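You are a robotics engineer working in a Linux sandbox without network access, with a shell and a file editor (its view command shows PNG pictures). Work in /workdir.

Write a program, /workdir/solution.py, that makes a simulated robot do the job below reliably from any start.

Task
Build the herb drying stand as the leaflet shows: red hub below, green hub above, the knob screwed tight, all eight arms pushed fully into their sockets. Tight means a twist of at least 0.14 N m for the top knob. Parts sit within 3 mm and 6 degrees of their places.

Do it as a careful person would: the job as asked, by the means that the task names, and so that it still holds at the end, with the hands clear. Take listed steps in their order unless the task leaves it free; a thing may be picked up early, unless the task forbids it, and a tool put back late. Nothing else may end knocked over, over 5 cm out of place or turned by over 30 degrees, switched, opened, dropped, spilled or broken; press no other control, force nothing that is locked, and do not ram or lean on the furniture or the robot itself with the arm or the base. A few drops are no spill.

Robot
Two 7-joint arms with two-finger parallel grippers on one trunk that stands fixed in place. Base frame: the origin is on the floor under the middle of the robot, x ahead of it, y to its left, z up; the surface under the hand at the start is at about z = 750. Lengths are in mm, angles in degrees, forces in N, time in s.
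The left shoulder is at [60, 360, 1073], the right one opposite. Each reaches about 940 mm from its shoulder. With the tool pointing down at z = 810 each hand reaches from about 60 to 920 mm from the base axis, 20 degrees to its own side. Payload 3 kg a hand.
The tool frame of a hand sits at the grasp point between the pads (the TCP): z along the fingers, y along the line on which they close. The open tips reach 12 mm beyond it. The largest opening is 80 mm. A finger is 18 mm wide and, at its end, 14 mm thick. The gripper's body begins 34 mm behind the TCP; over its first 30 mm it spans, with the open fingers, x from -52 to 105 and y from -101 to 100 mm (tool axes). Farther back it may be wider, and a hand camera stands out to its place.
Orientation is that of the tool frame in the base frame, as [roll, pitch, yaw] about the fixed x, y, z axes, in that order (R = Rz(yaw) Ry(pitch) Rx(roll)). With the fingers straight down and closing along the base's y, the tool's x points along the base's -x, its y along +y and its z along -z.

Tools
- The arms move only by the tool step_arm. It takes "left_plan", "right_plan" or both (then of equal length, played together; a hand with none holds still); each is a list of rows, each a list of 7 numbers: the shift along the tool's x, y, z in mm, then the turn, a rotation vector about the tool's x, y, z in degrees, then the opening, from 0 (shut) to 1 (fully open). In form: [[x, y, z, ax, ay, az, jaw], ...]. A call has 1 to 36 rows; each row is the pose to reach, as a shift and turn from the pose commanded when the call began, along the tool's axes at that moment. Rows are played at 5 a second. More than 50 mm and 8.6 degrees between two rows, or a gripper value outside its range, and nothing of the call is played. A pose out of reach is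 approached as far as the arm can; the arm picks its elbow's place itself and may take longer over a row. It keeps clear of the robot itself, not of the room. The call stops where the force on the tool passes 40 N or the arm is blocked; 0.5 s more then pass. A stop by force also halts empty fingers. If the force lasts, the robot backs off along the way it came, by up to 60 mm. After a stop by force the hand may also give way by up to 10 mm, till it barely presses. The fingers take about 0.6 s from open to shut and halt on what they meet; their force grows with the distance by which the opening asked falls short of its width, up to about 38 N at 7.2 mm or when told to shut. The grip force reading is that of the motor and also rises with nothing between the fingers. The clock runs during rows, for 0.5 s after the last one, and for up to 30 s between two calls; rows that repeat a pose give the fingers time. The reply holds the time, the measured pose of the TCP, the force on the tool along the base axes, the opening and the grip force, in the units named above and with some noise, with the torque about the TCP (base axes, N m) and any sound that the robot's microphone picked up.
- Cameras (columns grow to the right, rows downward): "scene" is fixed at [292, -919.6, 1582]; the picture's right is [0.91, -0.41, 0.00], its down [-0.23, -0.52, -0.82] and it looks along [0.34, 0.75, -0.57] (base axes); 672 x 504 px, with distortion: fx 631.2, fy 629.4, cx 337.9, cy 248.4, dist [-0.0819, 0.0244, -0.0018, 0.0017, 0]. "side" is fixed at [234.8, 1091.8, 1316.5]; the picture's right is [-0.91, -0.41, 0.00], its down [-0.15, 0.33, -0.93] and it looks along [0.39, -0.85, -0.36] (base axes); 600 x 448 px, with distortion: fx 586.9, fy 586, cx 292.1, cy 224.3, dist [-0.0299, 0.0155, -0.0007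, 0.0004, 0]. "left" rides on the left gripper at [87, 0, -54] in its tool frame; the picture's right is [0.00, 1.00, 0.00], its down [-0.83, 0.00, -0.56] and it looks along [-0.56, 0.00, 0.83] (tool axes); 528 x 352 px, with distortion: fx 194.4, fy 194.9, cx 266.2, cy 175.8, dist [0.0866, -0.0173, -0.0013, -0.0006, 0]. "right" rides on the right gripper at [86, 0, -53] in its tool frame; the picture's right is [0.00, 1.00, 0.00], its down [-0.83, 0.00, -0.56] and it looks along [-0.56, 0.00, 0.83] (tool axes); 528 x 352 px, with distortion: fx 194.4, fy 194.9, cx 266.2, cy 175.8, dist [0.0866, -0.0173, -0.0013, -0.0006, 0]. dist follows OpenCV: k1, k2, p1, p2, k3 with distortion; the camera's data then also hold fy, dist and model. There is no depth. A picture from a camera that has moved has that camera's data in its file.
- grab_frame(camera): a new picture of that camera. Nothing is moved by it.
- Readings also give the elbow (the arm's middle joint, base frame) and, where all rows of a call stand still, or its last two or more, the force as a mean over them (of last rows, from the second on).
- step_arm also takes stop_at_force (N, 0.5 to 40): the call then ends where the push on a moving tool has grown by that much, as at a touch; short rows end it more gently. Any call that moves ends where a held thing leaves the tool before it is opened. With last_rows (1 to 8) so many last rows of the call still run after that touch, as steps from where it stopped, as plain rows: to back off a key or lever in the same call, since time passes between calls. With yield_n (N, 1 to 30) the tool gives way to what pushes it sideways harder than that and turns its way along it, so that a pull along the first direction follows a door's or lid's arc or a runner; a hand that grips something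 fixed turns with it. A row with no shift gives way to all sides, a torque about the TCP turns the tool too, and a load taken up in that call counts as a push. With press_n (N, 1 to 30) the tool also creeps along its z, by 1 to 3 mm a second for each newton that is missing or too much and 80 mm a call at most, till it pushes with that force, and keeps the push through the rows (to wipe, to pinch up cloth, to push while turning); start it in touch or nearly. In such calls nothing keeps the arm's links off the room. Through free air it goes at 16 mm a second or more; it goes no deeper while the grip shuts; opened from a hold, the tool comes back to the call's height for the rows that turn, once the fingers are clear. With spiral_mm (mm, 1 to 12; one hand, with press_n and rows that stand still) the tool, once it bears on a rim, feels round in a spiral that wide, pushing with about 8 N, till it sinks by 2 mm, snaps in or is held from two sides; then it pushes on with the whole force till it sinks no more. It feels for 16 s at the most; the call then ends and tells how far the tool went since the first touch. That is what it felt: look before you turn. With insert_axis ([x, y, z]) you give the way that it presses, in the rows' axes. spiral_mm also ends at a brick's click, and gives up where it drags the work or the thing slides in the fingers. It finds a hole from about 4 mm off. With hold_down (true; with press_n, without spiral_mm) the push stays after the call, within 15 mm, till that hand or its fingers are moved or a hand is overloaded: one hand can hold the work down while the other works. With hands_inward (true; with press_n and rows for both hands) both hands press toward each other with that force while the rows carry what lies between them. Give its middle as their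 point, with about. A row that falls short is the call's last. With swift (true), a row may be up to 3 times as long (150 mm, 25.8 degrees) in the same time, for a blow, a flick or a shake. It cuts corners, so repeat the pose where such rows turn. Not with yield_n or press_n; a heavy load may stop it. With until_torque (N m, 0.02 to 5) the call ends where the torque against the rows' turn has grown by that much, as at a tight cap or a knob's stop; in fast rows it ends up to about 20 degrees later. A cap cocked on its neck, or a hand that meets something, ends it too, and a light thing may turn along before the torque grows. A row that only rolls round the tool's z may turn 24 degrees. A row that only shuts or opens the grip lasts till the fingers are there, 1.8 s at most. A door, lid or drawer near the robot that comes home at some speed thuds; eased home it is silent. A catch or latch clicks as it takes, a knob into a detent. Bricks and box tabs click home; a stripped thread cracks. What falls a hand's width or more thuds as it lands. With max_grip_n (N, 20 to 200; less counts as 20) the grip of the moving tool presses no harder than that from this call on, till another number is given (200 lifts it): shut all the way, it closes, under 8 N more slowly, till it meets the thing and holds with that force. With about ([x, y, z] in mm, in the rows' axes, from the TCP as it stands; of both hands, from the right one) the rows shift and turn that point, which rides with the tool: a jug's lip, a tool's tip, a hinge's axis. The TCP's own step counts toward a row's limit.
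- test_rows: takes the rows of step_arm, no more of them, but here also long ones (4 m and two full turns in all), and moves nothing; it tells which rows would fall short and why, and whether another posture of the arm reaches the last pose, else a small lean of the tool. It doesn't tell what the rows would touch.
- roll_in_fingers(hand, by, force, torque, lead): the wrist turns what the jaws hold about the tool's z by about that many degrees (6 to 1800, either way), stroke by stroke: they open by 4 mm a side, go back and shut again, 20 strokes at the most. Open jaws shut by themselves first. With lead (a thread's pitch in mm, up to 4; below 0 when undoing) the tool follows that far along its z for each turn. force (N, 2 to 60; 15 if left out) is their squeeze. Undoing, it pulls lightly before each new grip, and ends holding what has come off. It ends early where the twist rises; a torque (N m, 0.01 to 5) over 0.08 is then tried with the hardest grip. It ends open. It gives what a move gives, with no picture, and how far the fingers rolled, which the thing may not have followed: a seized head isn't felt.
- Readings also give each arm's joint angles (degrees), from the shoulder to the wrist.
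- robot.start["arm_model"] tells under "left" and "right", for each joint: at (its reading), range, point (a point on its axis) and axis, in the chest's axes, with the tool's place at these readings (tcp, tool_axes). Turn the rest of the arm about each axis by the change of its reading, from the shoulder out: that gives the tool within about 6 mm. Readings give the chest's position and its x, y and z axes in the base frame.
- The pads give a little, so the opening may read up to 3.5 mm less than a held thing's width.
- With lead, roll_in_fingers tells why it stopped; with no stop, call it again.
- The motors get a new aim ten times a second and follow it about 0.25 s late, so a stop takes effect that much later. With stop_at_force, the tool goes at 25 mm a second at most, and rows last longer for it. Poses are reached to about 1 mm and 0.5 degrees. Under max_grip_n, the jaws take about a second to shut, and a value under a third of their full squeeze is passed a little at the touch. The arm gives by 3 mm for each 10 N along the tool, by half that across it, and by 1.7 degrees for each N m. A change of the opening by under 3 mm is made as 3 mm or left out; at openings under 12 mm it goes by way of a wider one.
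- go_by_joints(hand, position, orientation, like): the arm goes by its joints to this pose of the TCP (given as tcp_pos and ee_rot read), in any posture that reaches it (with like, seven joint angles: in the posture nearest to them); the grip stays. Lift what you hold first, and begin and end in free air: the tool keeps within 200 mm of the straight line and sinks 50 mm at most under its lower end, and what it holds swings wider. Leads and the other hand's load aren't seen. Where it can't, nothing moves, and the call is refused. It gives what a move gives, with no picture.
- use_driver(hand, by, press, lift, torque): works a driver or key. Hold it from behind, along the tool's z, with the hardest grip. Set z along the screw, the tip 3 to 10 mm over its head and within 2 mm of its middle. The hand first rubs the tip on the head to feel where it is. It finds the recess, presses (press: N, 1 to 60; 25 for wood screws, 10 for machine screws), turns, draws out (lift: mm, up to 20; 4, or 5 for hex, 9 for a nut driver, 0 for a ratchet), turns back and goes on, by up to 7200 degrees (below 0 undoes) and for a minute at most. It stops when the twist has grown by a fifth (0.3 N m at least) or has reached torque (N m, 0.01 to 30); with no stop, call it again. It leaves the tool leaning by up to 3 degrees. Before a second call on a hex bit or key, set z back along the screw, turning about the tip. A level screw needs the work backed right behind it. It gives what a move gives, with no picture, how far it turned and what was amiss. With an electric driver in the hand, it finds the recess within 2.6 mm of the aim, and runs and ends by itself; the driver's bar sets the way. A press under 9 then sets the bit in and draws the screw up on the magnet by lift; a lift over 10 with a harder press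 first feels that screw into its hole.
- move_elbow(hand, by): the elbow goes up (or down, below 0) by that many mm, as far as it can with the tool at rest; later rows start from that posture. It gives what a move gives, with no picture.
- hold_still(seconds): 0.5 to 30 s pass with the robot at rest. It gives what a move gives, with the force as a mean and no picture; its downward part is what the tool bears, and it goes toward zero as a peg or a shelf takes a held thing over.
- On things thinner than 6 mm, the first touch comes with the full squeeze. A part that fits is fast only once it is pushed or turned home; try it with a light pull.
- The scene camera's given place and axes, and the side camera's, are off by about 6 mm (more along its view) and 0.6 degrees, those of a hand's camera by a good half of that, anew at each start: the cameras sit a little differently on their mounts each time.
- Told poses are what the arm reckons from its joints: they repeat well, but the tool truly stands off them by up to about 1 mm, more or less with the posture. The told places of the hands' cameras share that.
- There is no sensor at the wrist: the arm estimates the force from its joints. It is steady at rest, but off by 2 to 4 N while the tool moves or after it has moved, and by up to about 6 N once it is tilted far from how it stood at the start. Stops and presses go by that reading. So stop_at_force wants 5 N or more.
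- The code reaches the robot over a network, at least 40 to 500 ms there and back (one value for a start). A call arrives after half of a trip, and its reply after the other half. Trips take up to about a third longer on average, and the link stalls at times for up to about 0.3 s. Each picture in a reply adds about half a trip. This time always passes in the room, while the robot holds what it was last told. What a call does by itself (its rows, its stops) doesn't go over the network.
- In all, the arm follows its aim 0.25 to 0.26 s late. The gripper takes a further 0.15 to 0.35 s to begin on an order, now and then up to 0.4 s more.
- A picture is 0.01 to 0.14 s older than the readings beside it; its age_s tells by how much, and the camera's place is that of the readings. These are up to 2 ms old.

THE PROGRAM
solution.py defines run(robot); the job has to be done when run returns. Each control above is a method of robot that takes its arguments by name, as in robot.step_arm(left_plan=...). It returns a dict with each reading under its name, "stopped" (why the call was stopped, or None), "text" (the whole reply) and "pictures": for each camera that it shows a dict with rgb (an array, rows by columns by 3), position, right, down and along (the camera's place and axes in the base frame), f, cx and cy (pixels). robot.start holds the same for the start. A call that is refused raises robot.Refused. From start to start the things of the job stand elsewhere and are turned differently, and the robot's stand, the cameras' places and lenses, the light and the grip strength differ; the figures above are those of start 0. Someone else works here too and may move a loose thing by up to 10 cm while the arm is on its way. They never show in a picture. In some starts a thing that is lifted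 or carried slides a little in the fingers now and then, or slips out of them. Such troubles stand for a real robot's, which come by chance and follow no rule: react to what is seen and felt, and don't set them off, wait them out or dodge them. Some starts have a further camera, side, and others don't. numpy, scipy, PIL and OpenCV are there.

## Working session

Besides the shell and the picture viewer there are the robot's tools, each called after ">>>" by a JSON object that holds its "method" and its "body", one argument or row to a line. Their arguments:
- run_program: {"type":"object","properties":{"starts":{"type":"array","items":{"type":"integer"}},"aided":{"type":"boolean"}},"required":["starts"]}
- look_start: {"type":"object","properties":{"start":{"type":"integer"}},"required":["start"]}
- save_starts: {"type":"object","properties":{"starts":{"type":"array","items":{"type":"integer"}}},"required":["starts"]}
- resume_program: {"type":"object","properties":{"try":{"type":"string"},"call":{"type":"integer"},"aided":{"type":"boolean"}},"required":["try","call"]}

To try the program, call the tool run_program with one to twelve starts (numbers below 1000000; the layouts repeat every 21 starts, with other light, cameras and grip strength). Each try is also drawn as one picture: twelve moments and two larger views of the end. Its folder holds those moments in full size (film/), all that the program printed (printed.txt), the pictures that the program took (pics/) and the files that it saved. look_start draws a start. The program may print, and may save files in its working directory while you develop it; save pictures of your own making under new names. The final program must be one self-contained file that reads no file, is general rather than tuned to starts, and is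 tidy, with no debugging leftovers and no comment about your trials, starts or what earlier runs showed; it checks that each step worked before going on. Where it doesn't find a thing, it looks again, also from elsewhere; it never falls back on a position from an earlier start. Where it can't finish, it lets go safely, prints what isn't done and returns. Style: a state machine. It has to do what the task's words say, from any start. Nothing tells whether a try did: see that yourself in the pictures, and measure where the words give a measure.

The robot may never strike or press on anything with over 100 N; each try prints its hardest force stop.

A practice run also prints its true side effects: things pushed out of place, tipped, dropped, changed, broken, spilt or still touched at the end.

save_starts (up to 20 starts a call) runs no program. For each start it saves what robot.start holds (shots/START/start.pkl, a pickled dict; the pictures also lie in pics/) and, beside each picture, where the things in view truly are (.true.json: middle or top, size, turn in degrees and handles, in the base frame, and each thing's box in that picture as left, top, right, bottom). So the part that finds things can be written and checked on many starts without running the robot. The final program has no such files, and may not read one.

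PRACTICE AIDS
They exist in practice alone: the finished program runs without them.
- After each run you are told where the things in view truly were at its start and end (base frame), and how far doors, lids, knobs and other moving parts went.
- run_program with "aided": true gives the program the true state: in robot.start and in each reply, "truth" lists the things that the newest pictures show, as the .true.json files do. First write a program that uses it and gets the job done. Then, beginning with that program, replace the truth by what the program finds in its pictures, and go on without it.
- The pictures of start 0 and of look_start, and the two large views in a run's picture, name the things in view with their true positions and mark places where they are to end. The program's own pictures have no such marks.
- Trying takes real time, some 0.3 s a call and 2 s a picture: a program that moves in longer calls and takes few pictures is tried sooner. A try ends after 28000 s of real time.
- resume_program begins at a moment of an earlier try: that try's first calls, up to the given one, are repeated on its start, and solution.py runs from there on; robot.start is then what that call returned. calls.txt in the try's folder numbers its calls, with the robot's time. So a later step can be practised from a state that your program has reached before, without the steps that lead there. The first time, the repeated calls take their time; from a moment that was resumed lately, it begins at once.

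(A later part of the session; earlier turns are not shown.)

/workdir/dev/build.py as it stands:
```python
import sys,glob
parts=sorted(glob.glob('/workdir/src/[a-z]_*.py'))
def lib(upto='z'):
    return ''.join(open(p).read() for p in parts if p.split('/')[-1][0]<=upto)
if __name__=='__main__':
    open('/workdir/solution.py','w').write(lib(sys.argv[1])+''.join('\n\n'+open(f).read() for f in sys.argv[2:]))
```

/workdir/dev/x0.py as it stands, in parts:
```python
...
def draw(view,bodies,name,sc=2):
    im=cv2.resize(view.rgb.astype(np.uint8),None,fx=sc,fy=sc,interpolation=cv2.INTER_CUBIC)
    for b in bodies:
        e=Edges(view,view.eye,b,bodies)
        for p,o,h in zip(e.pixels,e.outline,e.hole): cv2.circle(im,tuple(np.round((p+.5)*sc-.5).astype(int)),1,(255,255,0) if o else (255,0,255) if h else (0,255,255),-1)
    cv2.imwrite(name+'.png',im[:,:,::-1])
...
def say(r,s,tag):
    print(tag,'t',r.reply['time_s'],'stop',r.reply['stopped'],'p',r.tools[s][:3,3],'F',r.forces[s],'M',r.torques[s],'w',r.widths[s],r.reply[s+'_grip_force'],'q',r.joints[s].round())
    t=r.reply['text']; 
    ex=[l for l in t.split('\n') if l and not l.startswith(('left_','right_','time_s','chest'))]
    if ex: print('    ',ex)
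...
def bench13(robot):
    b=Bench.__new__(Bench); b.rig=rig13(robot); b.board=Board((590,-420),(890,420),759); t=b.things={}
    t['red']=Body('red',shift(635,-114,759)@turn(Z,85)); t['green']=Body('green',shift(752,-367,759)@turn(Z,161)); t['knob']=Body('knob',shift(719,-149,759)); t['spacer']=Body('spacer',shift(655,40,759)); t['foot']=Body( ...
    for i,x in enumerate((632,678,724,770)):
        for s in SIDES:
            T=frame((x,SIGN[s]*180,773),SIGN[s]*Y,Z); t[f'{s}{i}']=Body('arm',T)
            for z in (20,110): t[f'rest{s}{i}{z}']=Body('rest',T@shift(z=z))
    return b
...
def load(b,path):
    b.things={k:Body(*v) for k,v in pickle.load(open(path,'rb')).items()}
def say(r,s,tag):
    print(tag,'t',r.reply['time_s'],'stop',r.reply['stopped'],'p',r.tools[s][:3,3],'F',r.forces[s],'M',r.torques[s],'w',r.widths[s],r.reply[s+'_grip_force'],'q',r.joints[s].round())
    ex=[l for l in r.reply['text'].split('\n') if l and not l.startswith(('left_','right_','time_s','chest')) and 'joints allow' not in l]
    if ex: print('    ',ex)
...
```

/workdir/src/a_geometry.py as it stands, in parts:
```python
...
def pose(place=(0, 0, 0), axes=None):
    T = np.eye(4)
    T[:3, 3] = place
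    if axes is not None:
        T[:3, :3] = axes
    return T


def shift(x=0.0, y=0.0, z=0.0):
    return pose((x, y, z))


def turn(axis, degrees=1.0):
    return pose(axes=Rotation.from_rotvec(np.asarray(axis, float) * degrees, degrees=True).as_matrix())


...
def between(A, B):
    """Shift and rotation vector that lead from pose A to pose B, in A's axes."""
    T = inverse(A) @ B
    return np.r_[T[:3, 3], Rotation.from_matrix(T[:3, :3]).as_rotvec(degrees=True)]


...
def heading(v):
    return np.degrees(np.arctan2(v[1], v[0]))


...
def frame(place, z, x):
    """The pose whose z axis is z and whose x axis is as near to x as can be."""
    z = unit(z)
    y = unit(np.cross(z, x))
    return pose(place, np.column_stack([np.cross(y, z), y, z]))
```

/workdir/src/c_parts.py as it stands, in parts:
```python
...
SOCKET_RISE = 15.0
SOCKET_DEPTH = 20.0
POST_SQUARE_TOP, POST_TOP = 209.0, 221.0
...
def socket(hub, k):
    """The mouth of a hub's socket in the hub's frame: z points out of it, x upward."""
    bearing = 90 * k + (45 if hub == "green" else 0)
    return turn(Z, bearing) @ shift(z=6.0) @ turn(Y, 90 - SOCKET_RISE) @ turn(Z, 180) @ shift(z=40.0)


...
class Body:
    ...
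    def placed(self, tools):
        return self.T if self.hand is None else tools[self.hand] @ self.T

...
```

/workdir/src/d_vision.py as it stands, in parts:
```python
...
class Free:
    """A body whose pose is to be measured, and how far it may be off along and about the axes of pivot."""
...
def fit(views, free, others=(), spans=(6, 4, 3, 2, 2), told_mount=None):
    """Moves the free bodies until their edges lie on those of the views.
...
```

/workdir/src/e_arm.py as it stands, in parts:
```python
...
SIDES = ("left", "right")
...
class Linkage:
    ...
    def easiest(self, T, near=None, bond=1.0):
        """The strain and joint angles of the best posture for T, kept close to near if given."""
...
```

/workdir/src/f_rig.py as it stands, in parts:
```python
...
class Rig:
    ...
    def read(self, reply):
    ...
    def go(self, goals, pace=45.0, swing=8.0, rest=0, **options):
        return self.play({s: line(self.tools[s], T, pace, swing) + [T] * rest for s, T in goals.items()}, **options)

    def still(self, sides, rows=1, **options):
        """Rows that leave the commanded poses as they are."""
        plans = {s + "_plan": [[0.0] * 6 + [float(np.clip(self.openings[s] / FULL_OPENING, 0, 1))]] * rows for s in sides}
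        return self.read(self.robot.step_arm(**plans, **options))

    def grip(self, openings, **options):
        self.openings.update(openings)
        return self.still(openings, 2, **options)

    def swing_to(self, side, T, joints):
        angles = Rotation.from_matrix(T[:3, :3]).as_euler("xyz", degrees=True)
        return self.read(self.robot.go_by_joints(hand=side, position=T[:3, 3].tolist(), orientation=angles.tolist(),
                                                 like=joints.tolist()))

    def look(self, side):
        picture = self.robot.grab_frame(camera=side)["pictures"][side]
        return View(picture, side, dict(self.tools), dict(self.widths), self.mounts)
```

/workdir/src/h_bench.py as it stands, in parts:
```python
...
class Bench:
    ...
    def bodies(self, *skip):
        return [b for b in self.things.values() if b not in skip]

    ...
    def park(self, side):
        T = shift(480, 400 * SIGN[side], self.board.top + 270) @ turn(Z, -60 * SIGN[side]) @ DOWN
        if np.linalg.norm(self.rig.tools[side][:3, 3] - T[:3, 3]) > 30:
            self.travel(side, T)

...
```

View /tmp/a.png

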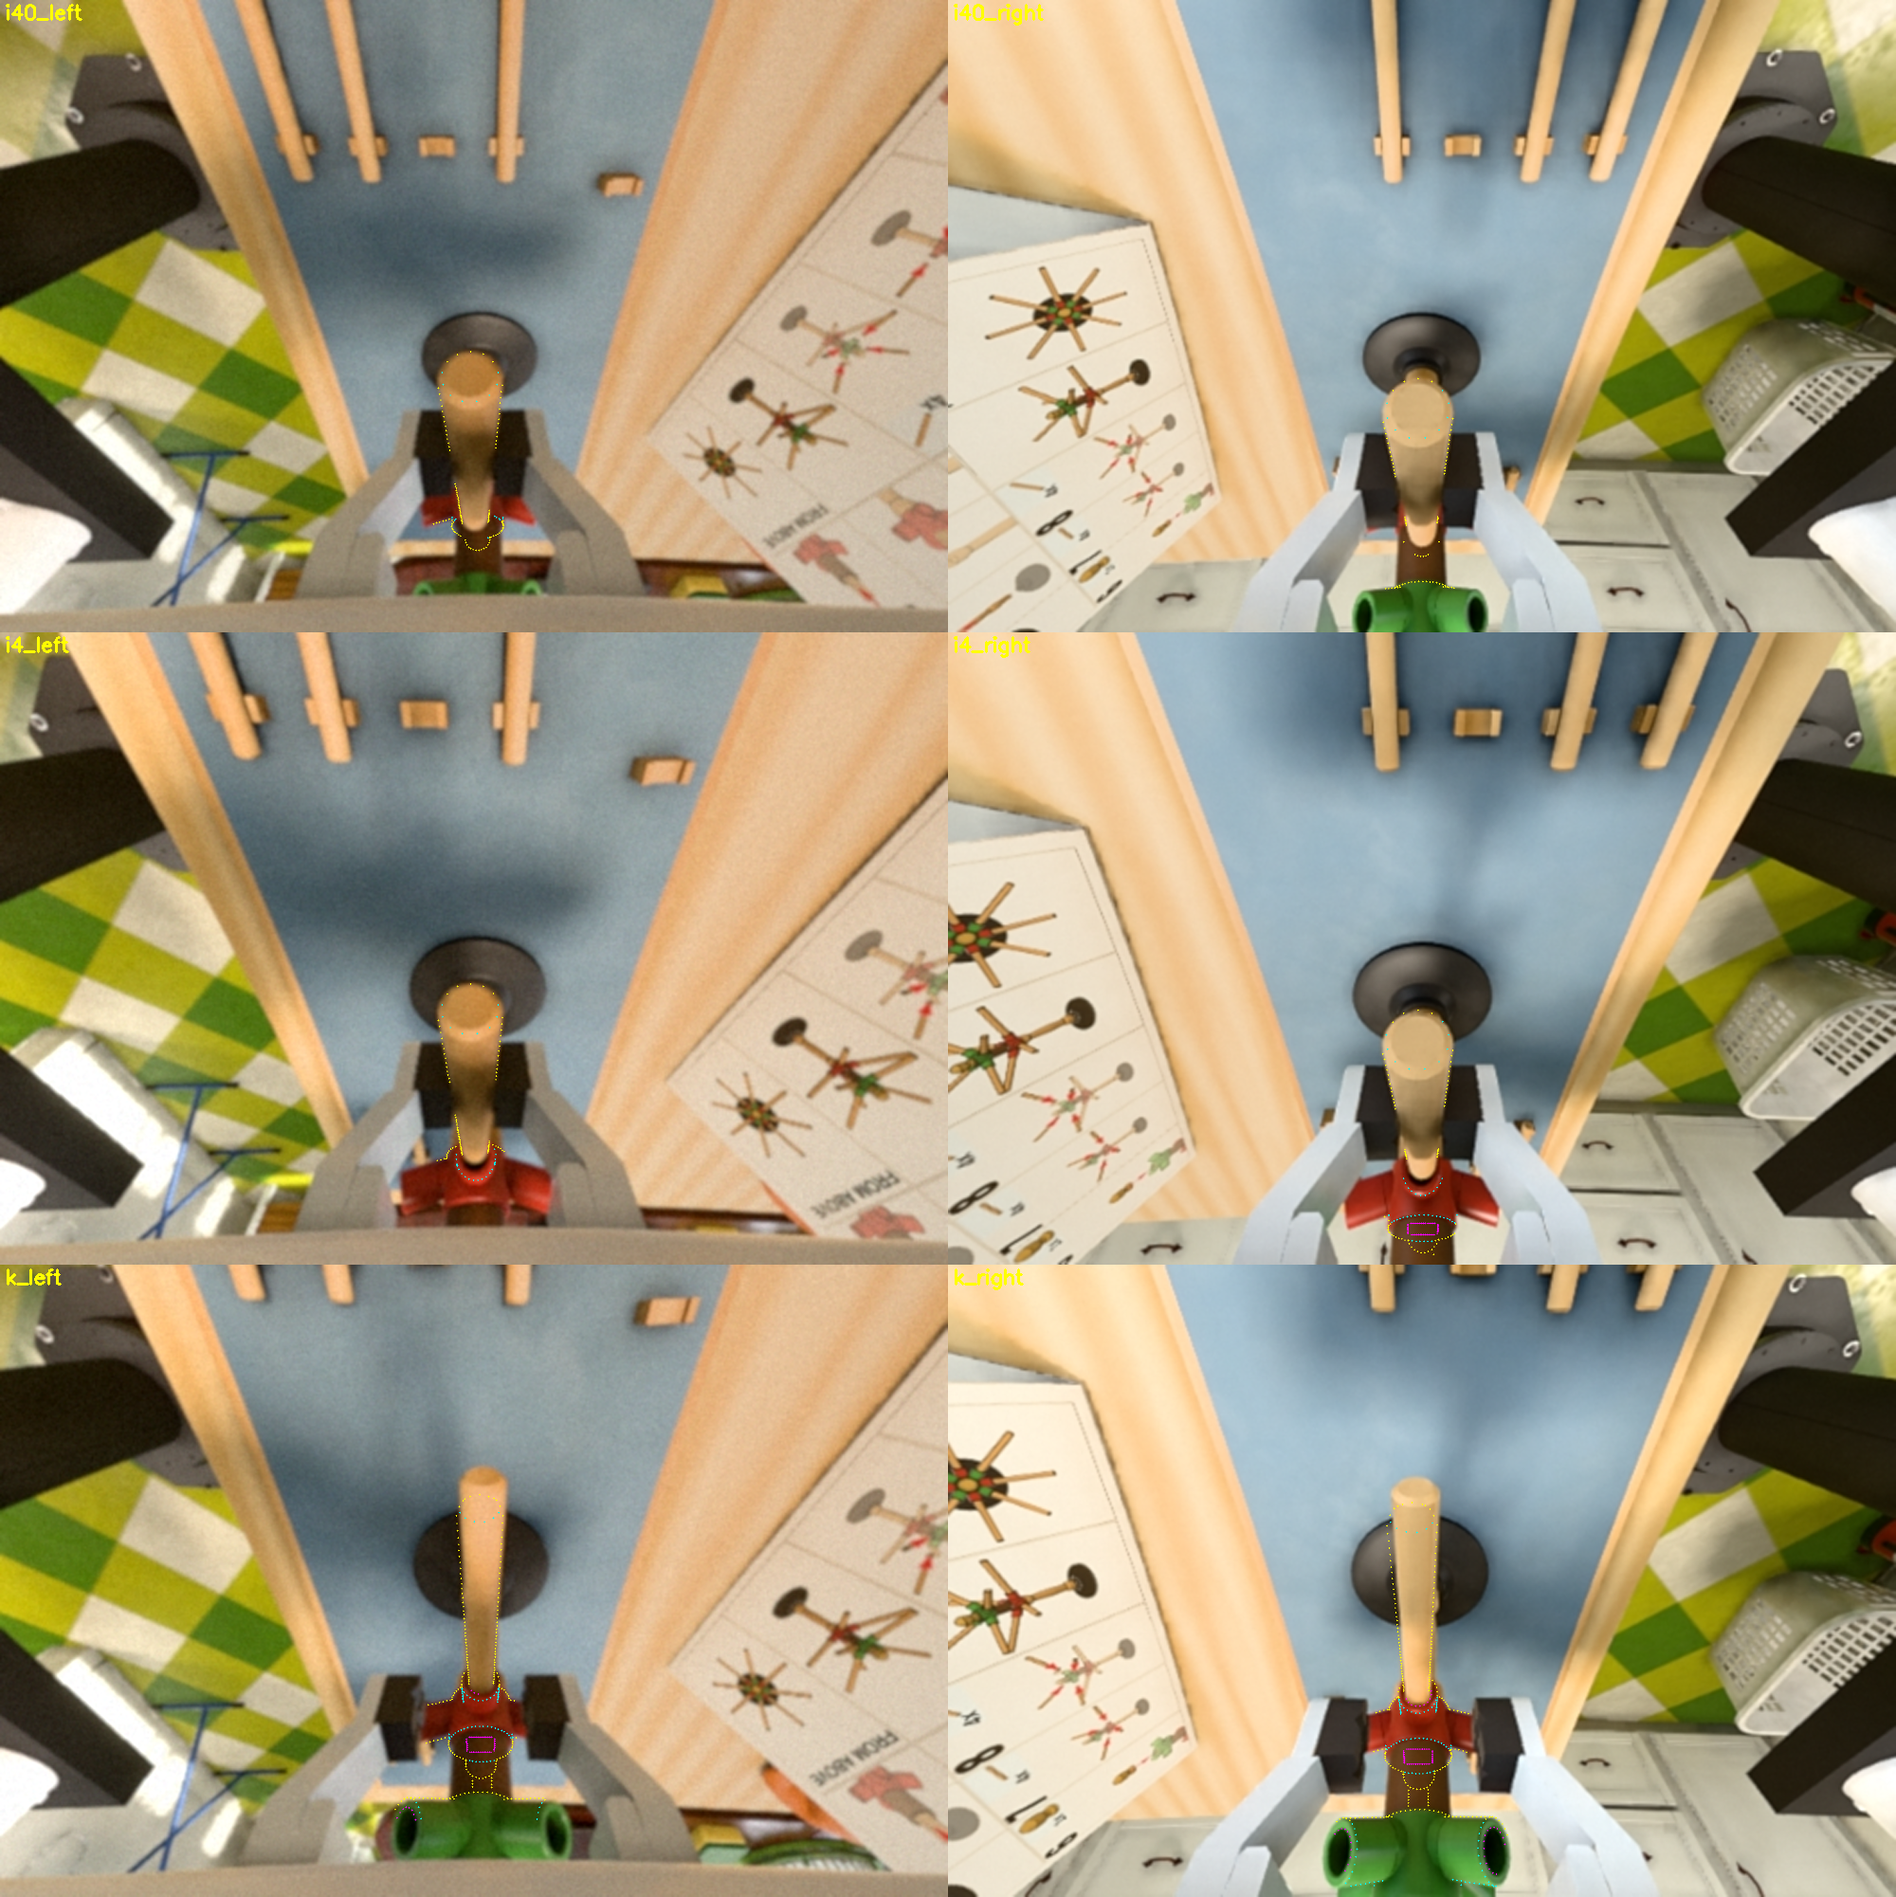

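```bash
cd /workdir; tail -9 runs/013_start13/calls.txt; cat > dev/x1.py <<'E'
def run(robot):
    b=bench13(robot); r=b.rig; load(b,'/workdir/runs/013_start13/state.pkl'); t=b.things
    red=t['red']; arms={s:t[s+'2'] for s in SIDES}; socks={'left':socket('red',1),'right':socket('red',3)}
    for s in SIDES: arms[s].hand=None; arms[s].T=red.T@socks[s]@shift(z=-19)@turn(Y,-2.5)
    def measure(tag):
        vs=[r.look(s) for s in SIDES]
        fs=[Free(red,[1.5,1.5,.5,.5,.5,2])]+[Free(arms[s],[.3,.3,4,2,2,.1],arms[s].T@shift(z=10)) for s in SIDES]; fit(vs,fs,b.bodies(red,*arms.values()),spans=(8,6,4,3,2,2))
        for v in vs: draw(v,[red,*arms.values()],f'{tag}_{v.side}',3)
        for s,f in zip(SIDES,fs[1:]): print(tag,'rel',s,between(red.T@socks[s],arms[s].T),f.match)
    r.go({s:shift(z=25)@r.tools[s] for s in SIDES}); measure('a')
    r.grip({s:0 for s in SIDES})
    def tgt(s,z): return arms[s].T@shift(z=130+9.5+z)@frame((0,0,0),-X,Z)@shift(z=-2)
    r.go({s:shift(z=40)@tgt(s,12) for s in SIDES}); r.go({s:tgt(s,10) for s in SIDES},pace=10)
    for z in (5,2,0,-2,-4,-6,-8,-10,-12,-14):
        if z>0: r.go({s:tgt(s,z) for s in SIDES},pace=3,rest=2)
        else: r.go({s:r.tools[s]@shift(x=-1.5) for s in SIDES},pace=3,rest=2)
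        for s in SIDES: say(r,s,f'z{z}'); print('     rel',s,between(tgt(s,0),r.tools[s]))
        if abs(r.forces['left'][1])>31: break
    r.go({s:r.tools[s]@shift(x=20) for s in SIDES},pace=5)
    r.go({s:shift(z=60)@tgt(s,-50) for s in SIDES}); r.grip({s:40 for s in SIDES}); measure('b')
    G=shift(z=85)@frame((0,0,0),-X,Z)@turn(Y,-17)@shift(z=-3)
    s='left'; r.go({s:arms[s].T@G},pace=10); r.grip({s:0}); say(r,s,'grip')
    for i in range(4):
        r.go({s:pose(2*arms[s].T[:3,2])@r.tools[s]},rest=2); say(r,s,'pull')
    r.grip({s:40}); r.go({s:shift(z=60)@r.tools[s]}); measure('c')
E
python3 dev/build.py h dev/x0.py dev/x1.py
```

```text
227 579.5 s step_arm
228 581.0 s step_arm
229 582.7 s step_arm
230 582.9 s grab_frame
231 583.2 s grab_frame
232 585.0 s step_arm
233 586.6 s step_arm
234 586.8 s grab_frame
235 587.2 s grab_frame
```

>>> {"method": "resume_program", "body": {
  "try": "013_start13",
  "call": 233,
  "aided": true
}}

```text
start 13: the program ran to its end; ended at 627 s after 33 calls; force stops 0; side effects: none; picture: runs/014_start13/film.png
truly, at the start (base frame, mm): herb stand post middle [850.0, 241.0, 782.0], turned 147.0 degrees; hub spacer middle [655.0, 40.0, 774.0], turned -90.0 degrees; drying arm middle [770.0, 245.0, 773.0], turned 0.0 degrees; drying arm middle [724.0, 245.0, 773.0], turned 0.0 degrees; drying arm middle [678.0, 245.0, 773.0], turned 0.0 degrees; drying arm middle [632.0, 245.0, 773.0], turned 0.0 degrees; red hub middle [635.0, -114.0, 772.0], turned 85.0 degrees; drying arm middle [770.0, -245.0, 773.0], turned 0.0 degrees; drying arm middle [724.0, -245.0, 773.0], turned 0.0 degrees; drying arm middle [678.0, -245.0, 773.0], turned 0.0 degrees; drying arm middle [632.0, -245.0, 773.0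], turned 0.0 degrees; green hub middle [752.0, -367.0, 772.0], turned 161.0 degrees; top knob middle [719.0, -149.0, 775.0], turned 85.0 degrees; herb stand work board middle [740.0, 0.0, 765.0], turned -90.0 degrees; herb stand foot middle [790.0, 0.0, 773.0], turned -90.0 degrees
truly, at the end (base frame, mm): herb stand post middle [751.0, 0.0, 876.0], turned -91.0 degrees; hub spacer middle [751.0, -1.0, 933.0], turned -91.0 degrees; drying arm middle [770.0, 245.0, 773.0], turned 0.0 degrees; drying arm middle [752.0, 90.0, 916.0], turned 90.0 degrees; drying arm middle [678.0, 245.0, 773.0], turned 0.0 degrees; drying arm middle [632.0, 245.0, 773.0], turned 0.0 degrees; red hub middle [751.0, 0.0, 905.0], turned 89.0 degrees; drying arm middle [770.0, -245.0, 773.0], turned 0.0 degrees; drying arm middle [750.0, -84.0, 917.0], turned -91.0 degrees; drying arm middle [678.0, -245.0, 773.0], turned 0.0 degrees; drying arm middle [632.0, -245.0, 773.0], turned 0.0 degrees; green hub middle [751.0, -1.0, 961.0], turned 179.0 degrees; top knob middle [751.0, 0.0, 990.0], turned -124.0 degrees; herb stand foot middle [751.0, -1.0, 773.0], turned -90.0 degrees; herb stand work board middle [740.0, 0.0, 765.0], turned -90.0 degrees; herb stand leaflet middle [1092.0, 49.0, 883.0], turned -101.0 degrees
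8 t 603.8 stop None p [752.1 153.8 937.9] F [-1.3  6.8  1.9] M [-0.08 -0.16 -0.13] w 0.0 17.0 q [ 19.  42.   0.  76. -14.  67. -65.]
     rel left [-2.09  0.3  -0.74 -0.   -0.05 -0.19]
z-8 t 603.8 stop None p [ 751.1 -156.   936.3] F [-0.3 -6.5  1.8] M [-0.12 -0.21 -0.01] w 0.0 16.5 q [ 21.  42.  -3.  77. -11.  67. -66.]
     rel right [-2.3  -0.23  0.56 -0.31 -0.06 -0.27]
z-10 t 605.0 stop None p [752.6 153.7 937.7] F [-1.4  8.8  1.8] M [-0.02 -0.18 -0.2 ] w 0.0 17.1 q [ 19.  42.   0.  76. -14.  68. -65.]
     rel left [-2.23  0.81 -0.57 -0.    0.05 -0.19]
z-10 t 605.0 stop None p [ 751.8 -156.1  936.5] F [-0.5 -8.3  2. ] M [-0.09 -0.22 -0.05] w 0.0 16.9 q [ 21.  42.  -3.  76. -11.  67. -66.]
     rel right [-2.16 -0.93  0.38 -0.31 -0.06 -0.27]
z-12 t 606.3 stop None p [752.6 153.7 937.6] F [-1.7 11.3  2.8] M [-0.09 -0.27 -0.16] w 0.0 16.8 q [ 19.  42.   0.  76. -14.  68. -65.]
     rel left [-2.25  0.81 -0.47  0.02  0.15 -0.28]
z-12 t 606.3 stop None p [ 751.9 -156.   936.3] F [ -0.8 -11.5   3.4] M [-0.01 -0.28 -0.06] w 0.0 16.8 q [ 21.  42.  -3.  76. -11.  67. -66.]
     rel right [-2.31 -1.03  0.55 -0.33  0.04 -0.17]
z-14 t 607.6 stop None p [752.9 153.8 937.2] F [-1.8 13.6  3.9] M [-0.21 -0.21 -0.17] w 0.0 17.5 q [ 19.  42.   0.  76. -14.  68. -64.]
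     rel left [-2.25  1.11 -0.06  0.02  0.15 -0.28]
z-14 t 607.6 stop None p [ 752.1 -155.9  936.4] F [ -0.9 -13.1   3.9] M [-0.02 -0.29 -0.04] w 0.0 17.4 q [ 21.  42.  -3.  76. -11.  67. -66.]
     rel right [-2.38 -1.23  0.43 -0.35  0.04 -0.08]
b rel left [  0.3   -0.35 -14.98   0.05   1.31   0.27] 0.7768877384807152
b rel right [  0.53  -0.75 -17.36  -0.26  -2.3   -0.02] 0.9096240324783165
grip t 618.7 stop None p [751.8 105.1 929.8] F [ 0.  -0.3  0.4] M [0.08 0.02 0.1 ] w 11.1 22.0 q [-21.  68.  71.  73. -61.  79. -45.]
pull t 620.0 stop None p [752.4 106.5 930.6] F [ 0.3 -0.1 -0.6] M [-0.03  0.17  0.  ] w 11.1 22.0 q [-21.  67.  71.  73. -61.  79. -45.]
pull t 621.2 stop None p [752.3 108.7 931.7] F [-0.8 -1.6 -0.1] M [ 0.11 -0.15 -0.13] w 11.1 22.3 q [-22.  67.  71.  74. -61.  79. -45.]
pull t 622.5 stop None p [752.4 110.5 931.5] F [-0.9 -2.  -0.5] M [ 0.23 -0.07  0.06] w 11.1 21.5 q [-22.  67.  71.  74. -61.  78. -45.]
pull t 623.8 stop None p [752.2 112.4 932.4] F [ 0.3 -1.1 -0.8] M [ 0.15  0.04 -0.07] w 11.1 22.4 q [-22.  67.  71.  74. -61.  78. -45.]
c rel left [  0.48  -1.82 -14.16  -0.2    1.53   0.58] 0.57415717331062
c rel right [  0.33  -0.52 -17.04   0.03  -2.09   0.2 ] 0.8347894018833243
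```

```bash
cd /workdir; grep -n "607.6" runs/014_start13/calls.txt; cat > dev/x1.py <<'E'
def run(robot):
    b=bench13(robot); r=b.rig
    r.openings={s:0 for s in SIDES}
    for z in range(12):
        r.go({s:r.tools[s]@shift(x=-1.5) for s in SIDES},pace=3,rest=2)
        for s in SIDES: say(r,s,f'z{z}')
        if abs(r.forces['left'][1])>33: break
    r.go({s:r.tools[s]@shift(x=30) for s in SIDES},pace=5)
E
python3 dev/build.py h dev/x0.py dev/x1.py; head -8 runs/014_start13/printed.txt
```

```text
251:251 607.6 s step_arm
a rel left [  0.2   -0.01 -17.23   0.08  -1.46   0.19] 0.7064215636688784
a rel right [  0.23  -0.61 -17.89  -0.09  -2.43   0.03] 0.9520022693131315
z5 t 595.8 stop None p [751.8 161.1 938.3] F [0.3 0.1 0.8] M [-0.14 -0.01 -0.07] w 0.0 17.0 q [ 19.  41.   0.  78. -14.  66. -65.]
     rel left [ 5.11 -0.02  0.53 -0.43  0.05 -0.09]
z5 t 595.8 stop None p [ 751.4 -163.2  938. ] F [ 1.1 -0.4  0.8] M [-0.01 -0.1   0.01] w 0.0 17.3 q [ 21.  41.  -3.  78. -11.  66. -66.]
     rel right [ 5.09 -0.58  0.51  0.18  0.04  0.22]
z2 t 597.3 stop None p [751.  157.9 938.3] F [-0.5  0.5  0. ] M [-0.2  -0.06 -0.08] w 0.0 16.6 q [ 19.  41.   0.  77. -14.  67. -65.]
     rel left [ 1.99 -0.81 -0.2   0.05 -0.15  0.01]
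```

>>> {"method": "resume_program", "body": {
  "try": "014_start13",
  "call": 251,
  "aided": true
}}

```text
start 13: the program ran to its end; ended at 621 s after 11 calls; force stops 0; side effects: none; picture: runs/015_start13/film.png
truly, at the start (base frame, mm): herb stand post middle [850.0, 241.0, 782.0], turned 147.0 degrees; hub spacer middle [655.0, 40.0, 774.0], turned -90.0 degrees; drying arm middle [770.0, 245.0, 773.0], turned 0.0 degrees; drying arm middle [724.0, 245.0, 773.0], turned 0.0 degrees; drying arm middle [678.0, 245.0, 773.0], turned 0.0 degrees; drying arm middle [632.0, 245.0, 773.0], turned 0.0 degrees; red hub middle [635.0, -114.0, 772.0], turned 85.0 degrees; drying arm middle [770.0, -245.0, 773.0], turned 0.0 degrees; drying arm middle [724.0, -245.0, 773.0], turned 0.0 degrees; drying arm middle [678.0, -245.0, 773.0], turned 0.0 degrees; drying arm middle [632.0, -245.0, 773.0], turned 0.0 degrees; green hub middle [752.0, -367.0, 772.0], turned 161.0 degrees; top knob middle [719.0, -149.0, 775.0], turned 85.0 degrees; herb stand work board middle [740.0, 0.0, 765.0], turned -90.0 degrees; herb stand foot middle [790.0, 0.0, 773.0], turned -90.0 degrees
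truly, at the end (base frame, mm): herb stand post middle [751.0, -1.0, 876.0], turned -90.0 degrees; drying arm middle [770.0, 245.0, 773.0], turned 0.0 degrees; drying arm middle [751.0, 83.0, 917.0], turned 91.0 degrees; drying arm middle [678.0, 245.0, 773.0], turned 0.0 degrees; drying arm middle [632.0, 245.0, 773.0], turned 0.0 degrees; red hub middle [751.0, -1.0, 905.0], turned 90.0 degrees; drying arm middle [770.0, -245.0, 773.0], turned 0.0 degrees; drying arm middle [751.0, -84.0, 917.0], turned -90.0 degrees; drying arm middle [678.0, -245.0, 773.0], turned 0.0 degrees; drying arm middle [632.0, -245.0, 773.0], turned 0.0 degrees; green hub middle [751.0, -1.0, 961.0], turned 179.0 degrees; herb stand foot middle [751.0, -1.0, 773.0], turned -90.0 degrees; herb stand work board middle [740.0, 0.0, 765.0], turned -90.0 degrees; herb stand leaflet middle [1092.0, 49.0, 883.0], turned -101.0 degrees
z0 t 609.5 stop None p [753.6 153.8 937.5] F [-1.8 17.   4. ] M [-0.13 -0.23 -0.22] w 0.0 17.2 q [ 19.  42.   0.  75. -14.  68. -64.]
z0 t 609.5 stop None p [ 751.8 -155.7  936.6] F [ -0.8 -16.    4.4] M [-0.04 -0.29 -0.05] w 0.0 16.8 q [ 21.  42.  -3.  76. -11.  67. -66.]
z1 t 610.8 stop None p [754.  153.6 937.8] F [-0.6 18.8  4.5] M [-0.04 -0.1  -0.18] w 0.0 17.4 q [ 19.  42.   0.  75. -14.  68. -64.]
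z1 t 610.8 stop None p [ 752.4 -155.7  936.4] F [ -0.3 -18.5   5.2] M [-0.09 -0.24 -0.02] w 0.0 16.7 q [ 21.  42.  -3.  76. -11.  67. -66.]
z2 t 612.1 stop None p [754.1 153.6 937.4] F [-1.8 21.1  5.8] M [-0.07 -0.2  -0.18] w 0.0 16.9 q [ 19.  42.   0.  75. -14.  68. -64.]
z2 t 612.1 stop None p [ 752.8 -155.9  936.2] F [ -0.3 -20.1   5.5] M [-0.11 -0.28 -0.05] w 0.0 16.7 q [ 21.  42.  -3.  76. -11.  67. -66.]
z3 t 613.4 stop None p [754.2 153.6 937.4] F [-1.8 23.5  6.3] M [-0.06 -0.2  -0.18] w 0.0 16.8 q [ 19.  42.   0.  75. -14.  68. -64.]
z3 t 613.4 stop None p [ 753.4 -155.4  936.7] F [  1.  -22.8   6.7] M [-0.14 -0.19 -0.06] w 0.0 17.3 q [ 21.  42.  -3.  75. -11.  68. -66.]
z4 t 614.7 stop None p [754.1 153.5 937.6] F [-1.8 25.7  6.5] M [-0.05 -0.19 -0.19] w 0.0 17.1 q [ 20.  42.   0.  75. -14.  68. -64.]
z4 t 614.7 stop None p [ 753.5 -155.5  936.6] F [  1.3 -24.3   7.3] M [-0.12 -0.18 -0.05] w 0.0 16.7 q [ 21.  42.  -3.  75. -11.  68. -65.]
z5 t 616.0 stop None p [755.1 153.8 937.1] F [-1.7 28.   7.3] M [-0.13 -0.16 -0.2 ] w 0.0 17.3 q [ 20.  43.   0.  74. -14.  68. -64.]
z5 t 616.0 stop None p [ 753.5 -155.2  936.4] F [  1.7 -27.3   8.2] M [-0.13 -0.17 -0.02] w 0.0 17.2 q [ 21.  42.  -3.  75. -11.  68. -65.]
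z6 t 617.2 stop None p [754.8 153.7 937. ] F [-1.6 31.1  8.4] M [-0.13 -0.14 -0.17] w 0.0 17.5 q [ 20.  43.   0.  75. -14.  68. -64.]
z6 t 617.2 stop None p [ 753.3 -155.2  936.4] F [  1.7 -29.6   8.7] M [-0.11 -0.18 -0.02] w 0.0 16.8 q [ 22.  42.  -3.  75. -12.  68. -65.]
z7 t 618.5 stop None p [755.6 153.5 937.1] F [-1.2 33.5  9.8] M [-0.11 -0.1  -0.29] w 0.0 16.4 q [ 20.  43.   0.  74. -14.  68. -64.]
z7 t 618.5 stop None p [ 753.9 -155.2  936.5] F [  1.7 -32.1   8.7] M [-0.14 -0.15 -0.04] w 0.0 16.6 q [ 22.  42.  -3.  75. -12.  68. -65.]
```

```bash
cd /workdir; sed -i 's/SOCKET_DEPTH = 20.0/SOCKET_DEPTH = 18.3/' src/c_parts.py; cat > dev/x1.py <<'E'
def run(robot):
    b=bench13(robot); r=b.rig; load(b,'/workdir/runs/011_start13/state.pkl'); t=b.things; side='right'
    knob=t['knob']; knob.T=knob.placed(r.tools); knob.hand=None; green=t['green']
    r.go({side:shift(z=0.5)@r.tools[side]}) if 0 else None
    r.grip({side:44}); r.go({side:shift(z=2)@r.tools[side]})
    b.park('left')
    T0=frame((751,-1.5,knob.T[2,3]+18),-Z,r.tools[side][:3,0])
    print(r.joints[side])
    T0=T0@turn(Z,-(r.joints[side][6]+120))
    def roll(T,a,dz=0,**o):
        n=int(np.ceil(abs(a)/22)); A=r.tools[side]
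        rows=[[0,0,dz*k/n,0,0,a*k/n,r.openings[side]/80] for k in range(1,n+1)]
        return r.read(robot.step_arm(**{side+'_plan':rows},**o))
    c,q=r.links[side].easiest(T0,r.joints[side],.05); r.swing_to(side,T0,q); say(r,side,'start')
    for i in range(14):
        v=r.look(side); fs=[Free(green,[1,1,.3,.6,.6,2]),Free(knob,[.7,.7,2,.3,.3,.1])]; fit([v],fs,b.bodies(green,knob)); print(i,'knob',between(green.T,knob.T),green.T[:3,3],heading(green.T[:3,0]),[round(f.match,2) for f in fs]); draw(v,[green,knob],f'k{i}')
        r.grip({side:0}); say(r,side,'shut')
        s=roll(T0,175,0.7,until_torque=0.2); say(r,side,'turned')
        r.grip({side:42})
        if s: break
        T0[2,3]=knob.T[2,3]+18-.6
        r.swing_to(side,T0,q); say(r,side,'back')
    for i in range(4):
        r.swing_to(side,T0,q); r.grip({side:0}); say(r,side,'shut')
        s=roll(T0,40,0,until_torque=0.3); say(r,side,'turned'); r.still([side],4); say(r,side,'still')
        r.grip({side:42}); r.still([side],4); say(r,side,'open')
        v=r.look(side); fs=[Free(green,[1,1,.3,.6,.6,8]),Free(knob,[.7,.7,2,.3,.3,.1])]; fit([v],fs,b.bodies(green,knob),spans=(10,8,6,4,3,2,2)); print(i,'knob',between(green.T,knob.T),green.T[:3,3],heading(green.T[:3,0]),[round(f.match,2) for f in fs])
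E
python3 dev/build.py h dev/x0.py dev/x1.py
```

```text
(no output)
```

>>> {"method": "resume_program", "body": {
  "try": "011_start13",
  "call": 171,
  "aided": true
}}

```text
start 13: the program ran to its end; ended at 288 s after 39 calls; force stops 0; side effects: none; picture: runs/016_start13/film.png
truly, at the start (base frame, mm): herb stand post middle [850.0, 241.0, 782.0], turned 147.0 degrees; hub spacer middle [655.0, 40.0, 774.0], turned -90.0 degrees; drying arm middle [770.0, 245.0, 773.0], turned 0.0 degrees; drying arm middle [724.0, 245.0, 773.0], turned 0.0 degrees; drying arm middle [678.0, 245.0, 773.0], turned 0.0 degrees; drying arm middle [632.0, 245.0, 773.0], turned 0.0 degrees; red hub middle [635.0, -114.0, 772.0], turned 85.0 degrees; drying arm middle [770.0, -245.0, 773.0], turned 0.0 degrees; drying arm middle [724.0, -245.0, 773.0], turned 0.0 degrees; drying arm middle [678.0, -245.0, 773.0], turned 0.0 degrees; drying arm middle [632.0, -245.0, 773.0], turned 0.0 degrees; green hub middle [752.0, -367.0, 772.0], turned 161.0 degrees; top knob middle [719.0, -149.0, 775.0], turned 85.0 degrees; herb stand work board middle [740.0, 0.0, 765.0], turned -90.0 degrees; herb stand foot middle [790.0, 0.0, 773.0], turned -90.0 degrees
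truly, at the end (base frame, mm): herb stand post middle [751.0, -1.0, 876.0], turned -92.0 degrees; hub spacer middle [751.0, 0.0, 933.0], turned -93.0 degrees; drying arm middle [770.0, 245.0, 773.0], turned 0.0 degrees; drying arm middle [724.0, 245.0, 773.0], turned 0.0 degrees; drying arm middle [678.0, 245.0, 773.0], turned 0.0 degrees; drying arm middle [632.0, 245.0, 773.0], turned 0.0 degrees; red hub middle [751.0, 0.0, 905.0], turned 88.0 degrees; drying arm middle [770.0, -245.0, 773.0], turned 0.0 degrees; drying arm middle [724.0, -245.0, 773.0], turned 0.0 degrees; drying arm middle [678.0, -245.0, 773.0], turned 0.0 degrees; drying arm middle [632.0, -245.0, 773.0], turned 0.0 degrees; green hub middle [751.0, 0.0, 961.0], turned 177.0 degrees; top knob middle [751.0, -1.0, 996.0], turned -110.0 degrees; herb stand foot middle [751.0, -1.0, 773.0], turned -90.0 degrees; herb stand work board middle [740.0, 0.0, 765.0], turned -90.0 degrees; herb stand leaflet middle [1092.0, 49.0, 883.0], turned -101.0 degrees
  51.  -1.  78. -80.]
still t 255.4 stop None p [751.1  -1.1 998.8] F [-0.3  2.   1.1] M [-0.05 -0.3  -0.13] w 27.6 22.4 q [ 27.  51.   2.  51.  -1.  78. -80.]
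open t 258.4 stop None p [751.1  -1.1 998.8] F [-0.3  1.9  1.2] M [-0.04 -0.3  -0.13] w 41.7 0.1 q [ 27.  51.   2.  51.  -1.  78. -80.]
0 knob [  -0.81    1.38   33.73    0.57    0.37 -177.08] [751.44  -0.55 947.95] 177.08177013041603 [np.float64(0.97), np.float64(0.75)]
shut t 262.7 stop None p [751.1  -1.4 999. ] F [-2.1  1.2  0.1] M [-0.15 -0.27  0.09] w 27.6 22.0 q [  24.   51.    8.   51.   -6.   78. -118.]
turned t 263.8 stop None p [751.4  -1.7 998.9] F [-2.3  0.7  0.5] M [ 0.1  -0.23 -0.28] w 27.6 21.7 q [ 26.  51.   2.  51.  -2.  78. -80.]
still t 265.3 stop None p [751.3  -1.6 998.9] F [-2.1  0.5  0.5] M [ 0.1  -0.22 -0.29] w 27.6 21.6 q [ 26.  51.   3.  51.  -2.  78. -80.]
open t 268.1 stop None p [751.3  -1.6 998.9] F [-2.3  0.4  0.4] M [ 0.1  -0.24 -0.29] w 42.6 0.1 q [ 26.  51.   3.  51.  -2.  78. -80.]
1 knob [  -0.8     1.67   33.75    0.78    0.42 -177.07] [751.7   -0.59 947.91] 177.06619478297287 [np.float64(0.97), np.float64(0.74)]
shut t 272.3 stop None p [750.8  -1.4 998.9] F [ 0.9  0.5 -1.1] M [ 0.05 -0.14 -0.07] w 27.9 22.1 q [  25.   51.    6.   51.   -4.   78. -118.]
turned t 273.4 stop None p [750.9  -1.4 998.8] F [-0.4  1.1  0.3] M [ 0.   -0.12 -0.08] w 27.9 22.4 q [ 27.  51.   0.  51.  -0.  78. -80.]
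still t 274.8 stop None p [750.9  -1.5 998.8] F [-0.5  1.2  0.2] M [ 0.01 -0.11 -0.07] w 27.9 22.0 q [ 27.  51.   0.  51.  -0.  78. -80.]
open t 277.8 stop None p [750.9  -1.5 998.8] F [-0.5  1.1  0.3] M [-0.02 -0.12 -0.08] w 42.0 0.1 q [ 27.  51.   0.  51.  -0.  78. -80.]
2 knob [  -0.83    1.83   33.84    0.9     0.39 -177.18] [751.55  -0.65 947.9 ] 177.178603655635 [np.float64(0.97), np.float64(0.77)]
shut t 282.0 stop None p [750.9  -1.5 999.1] F [-0.8  0.9 -1.3] M [-0.05 -0.19 -0.07] w 27.6 21.9 q [  24.   52.    7.   51.   -5.   78. -118.]
turned t 283.1 stop None p [750.9  -1.6 999.1] F [0.2 1.3 1.3] M [-0.08 -0.05  0.17] w 27.6 22.2 q [ 27.  51.   2.  51.  -1.  78. -80.]
still t 284.5 stop None p [751.   -1.8 999.1] F [0.  1.7 1.3] M [-0.08 -0.05  0.17] w 27.6 22.0 q [ 27.  51.   2.  51.  -1.  78. -80.]
open t 287.5 stop None p [751.   -1.8 999.1] F [0.1 1.4 1.3] M [-0.08 -0.05  0.15] w 41.7 0.0 q [ 27.  51.   2.  51.  -1.  78. -80.]
3 knob [  -0.85    1.94   33.76    0.85    0.23 -177.2 ] [751.54  -0.58 947.87] 177.19787297813997 [np.float64(0.97), np.float64(0.76)]
```

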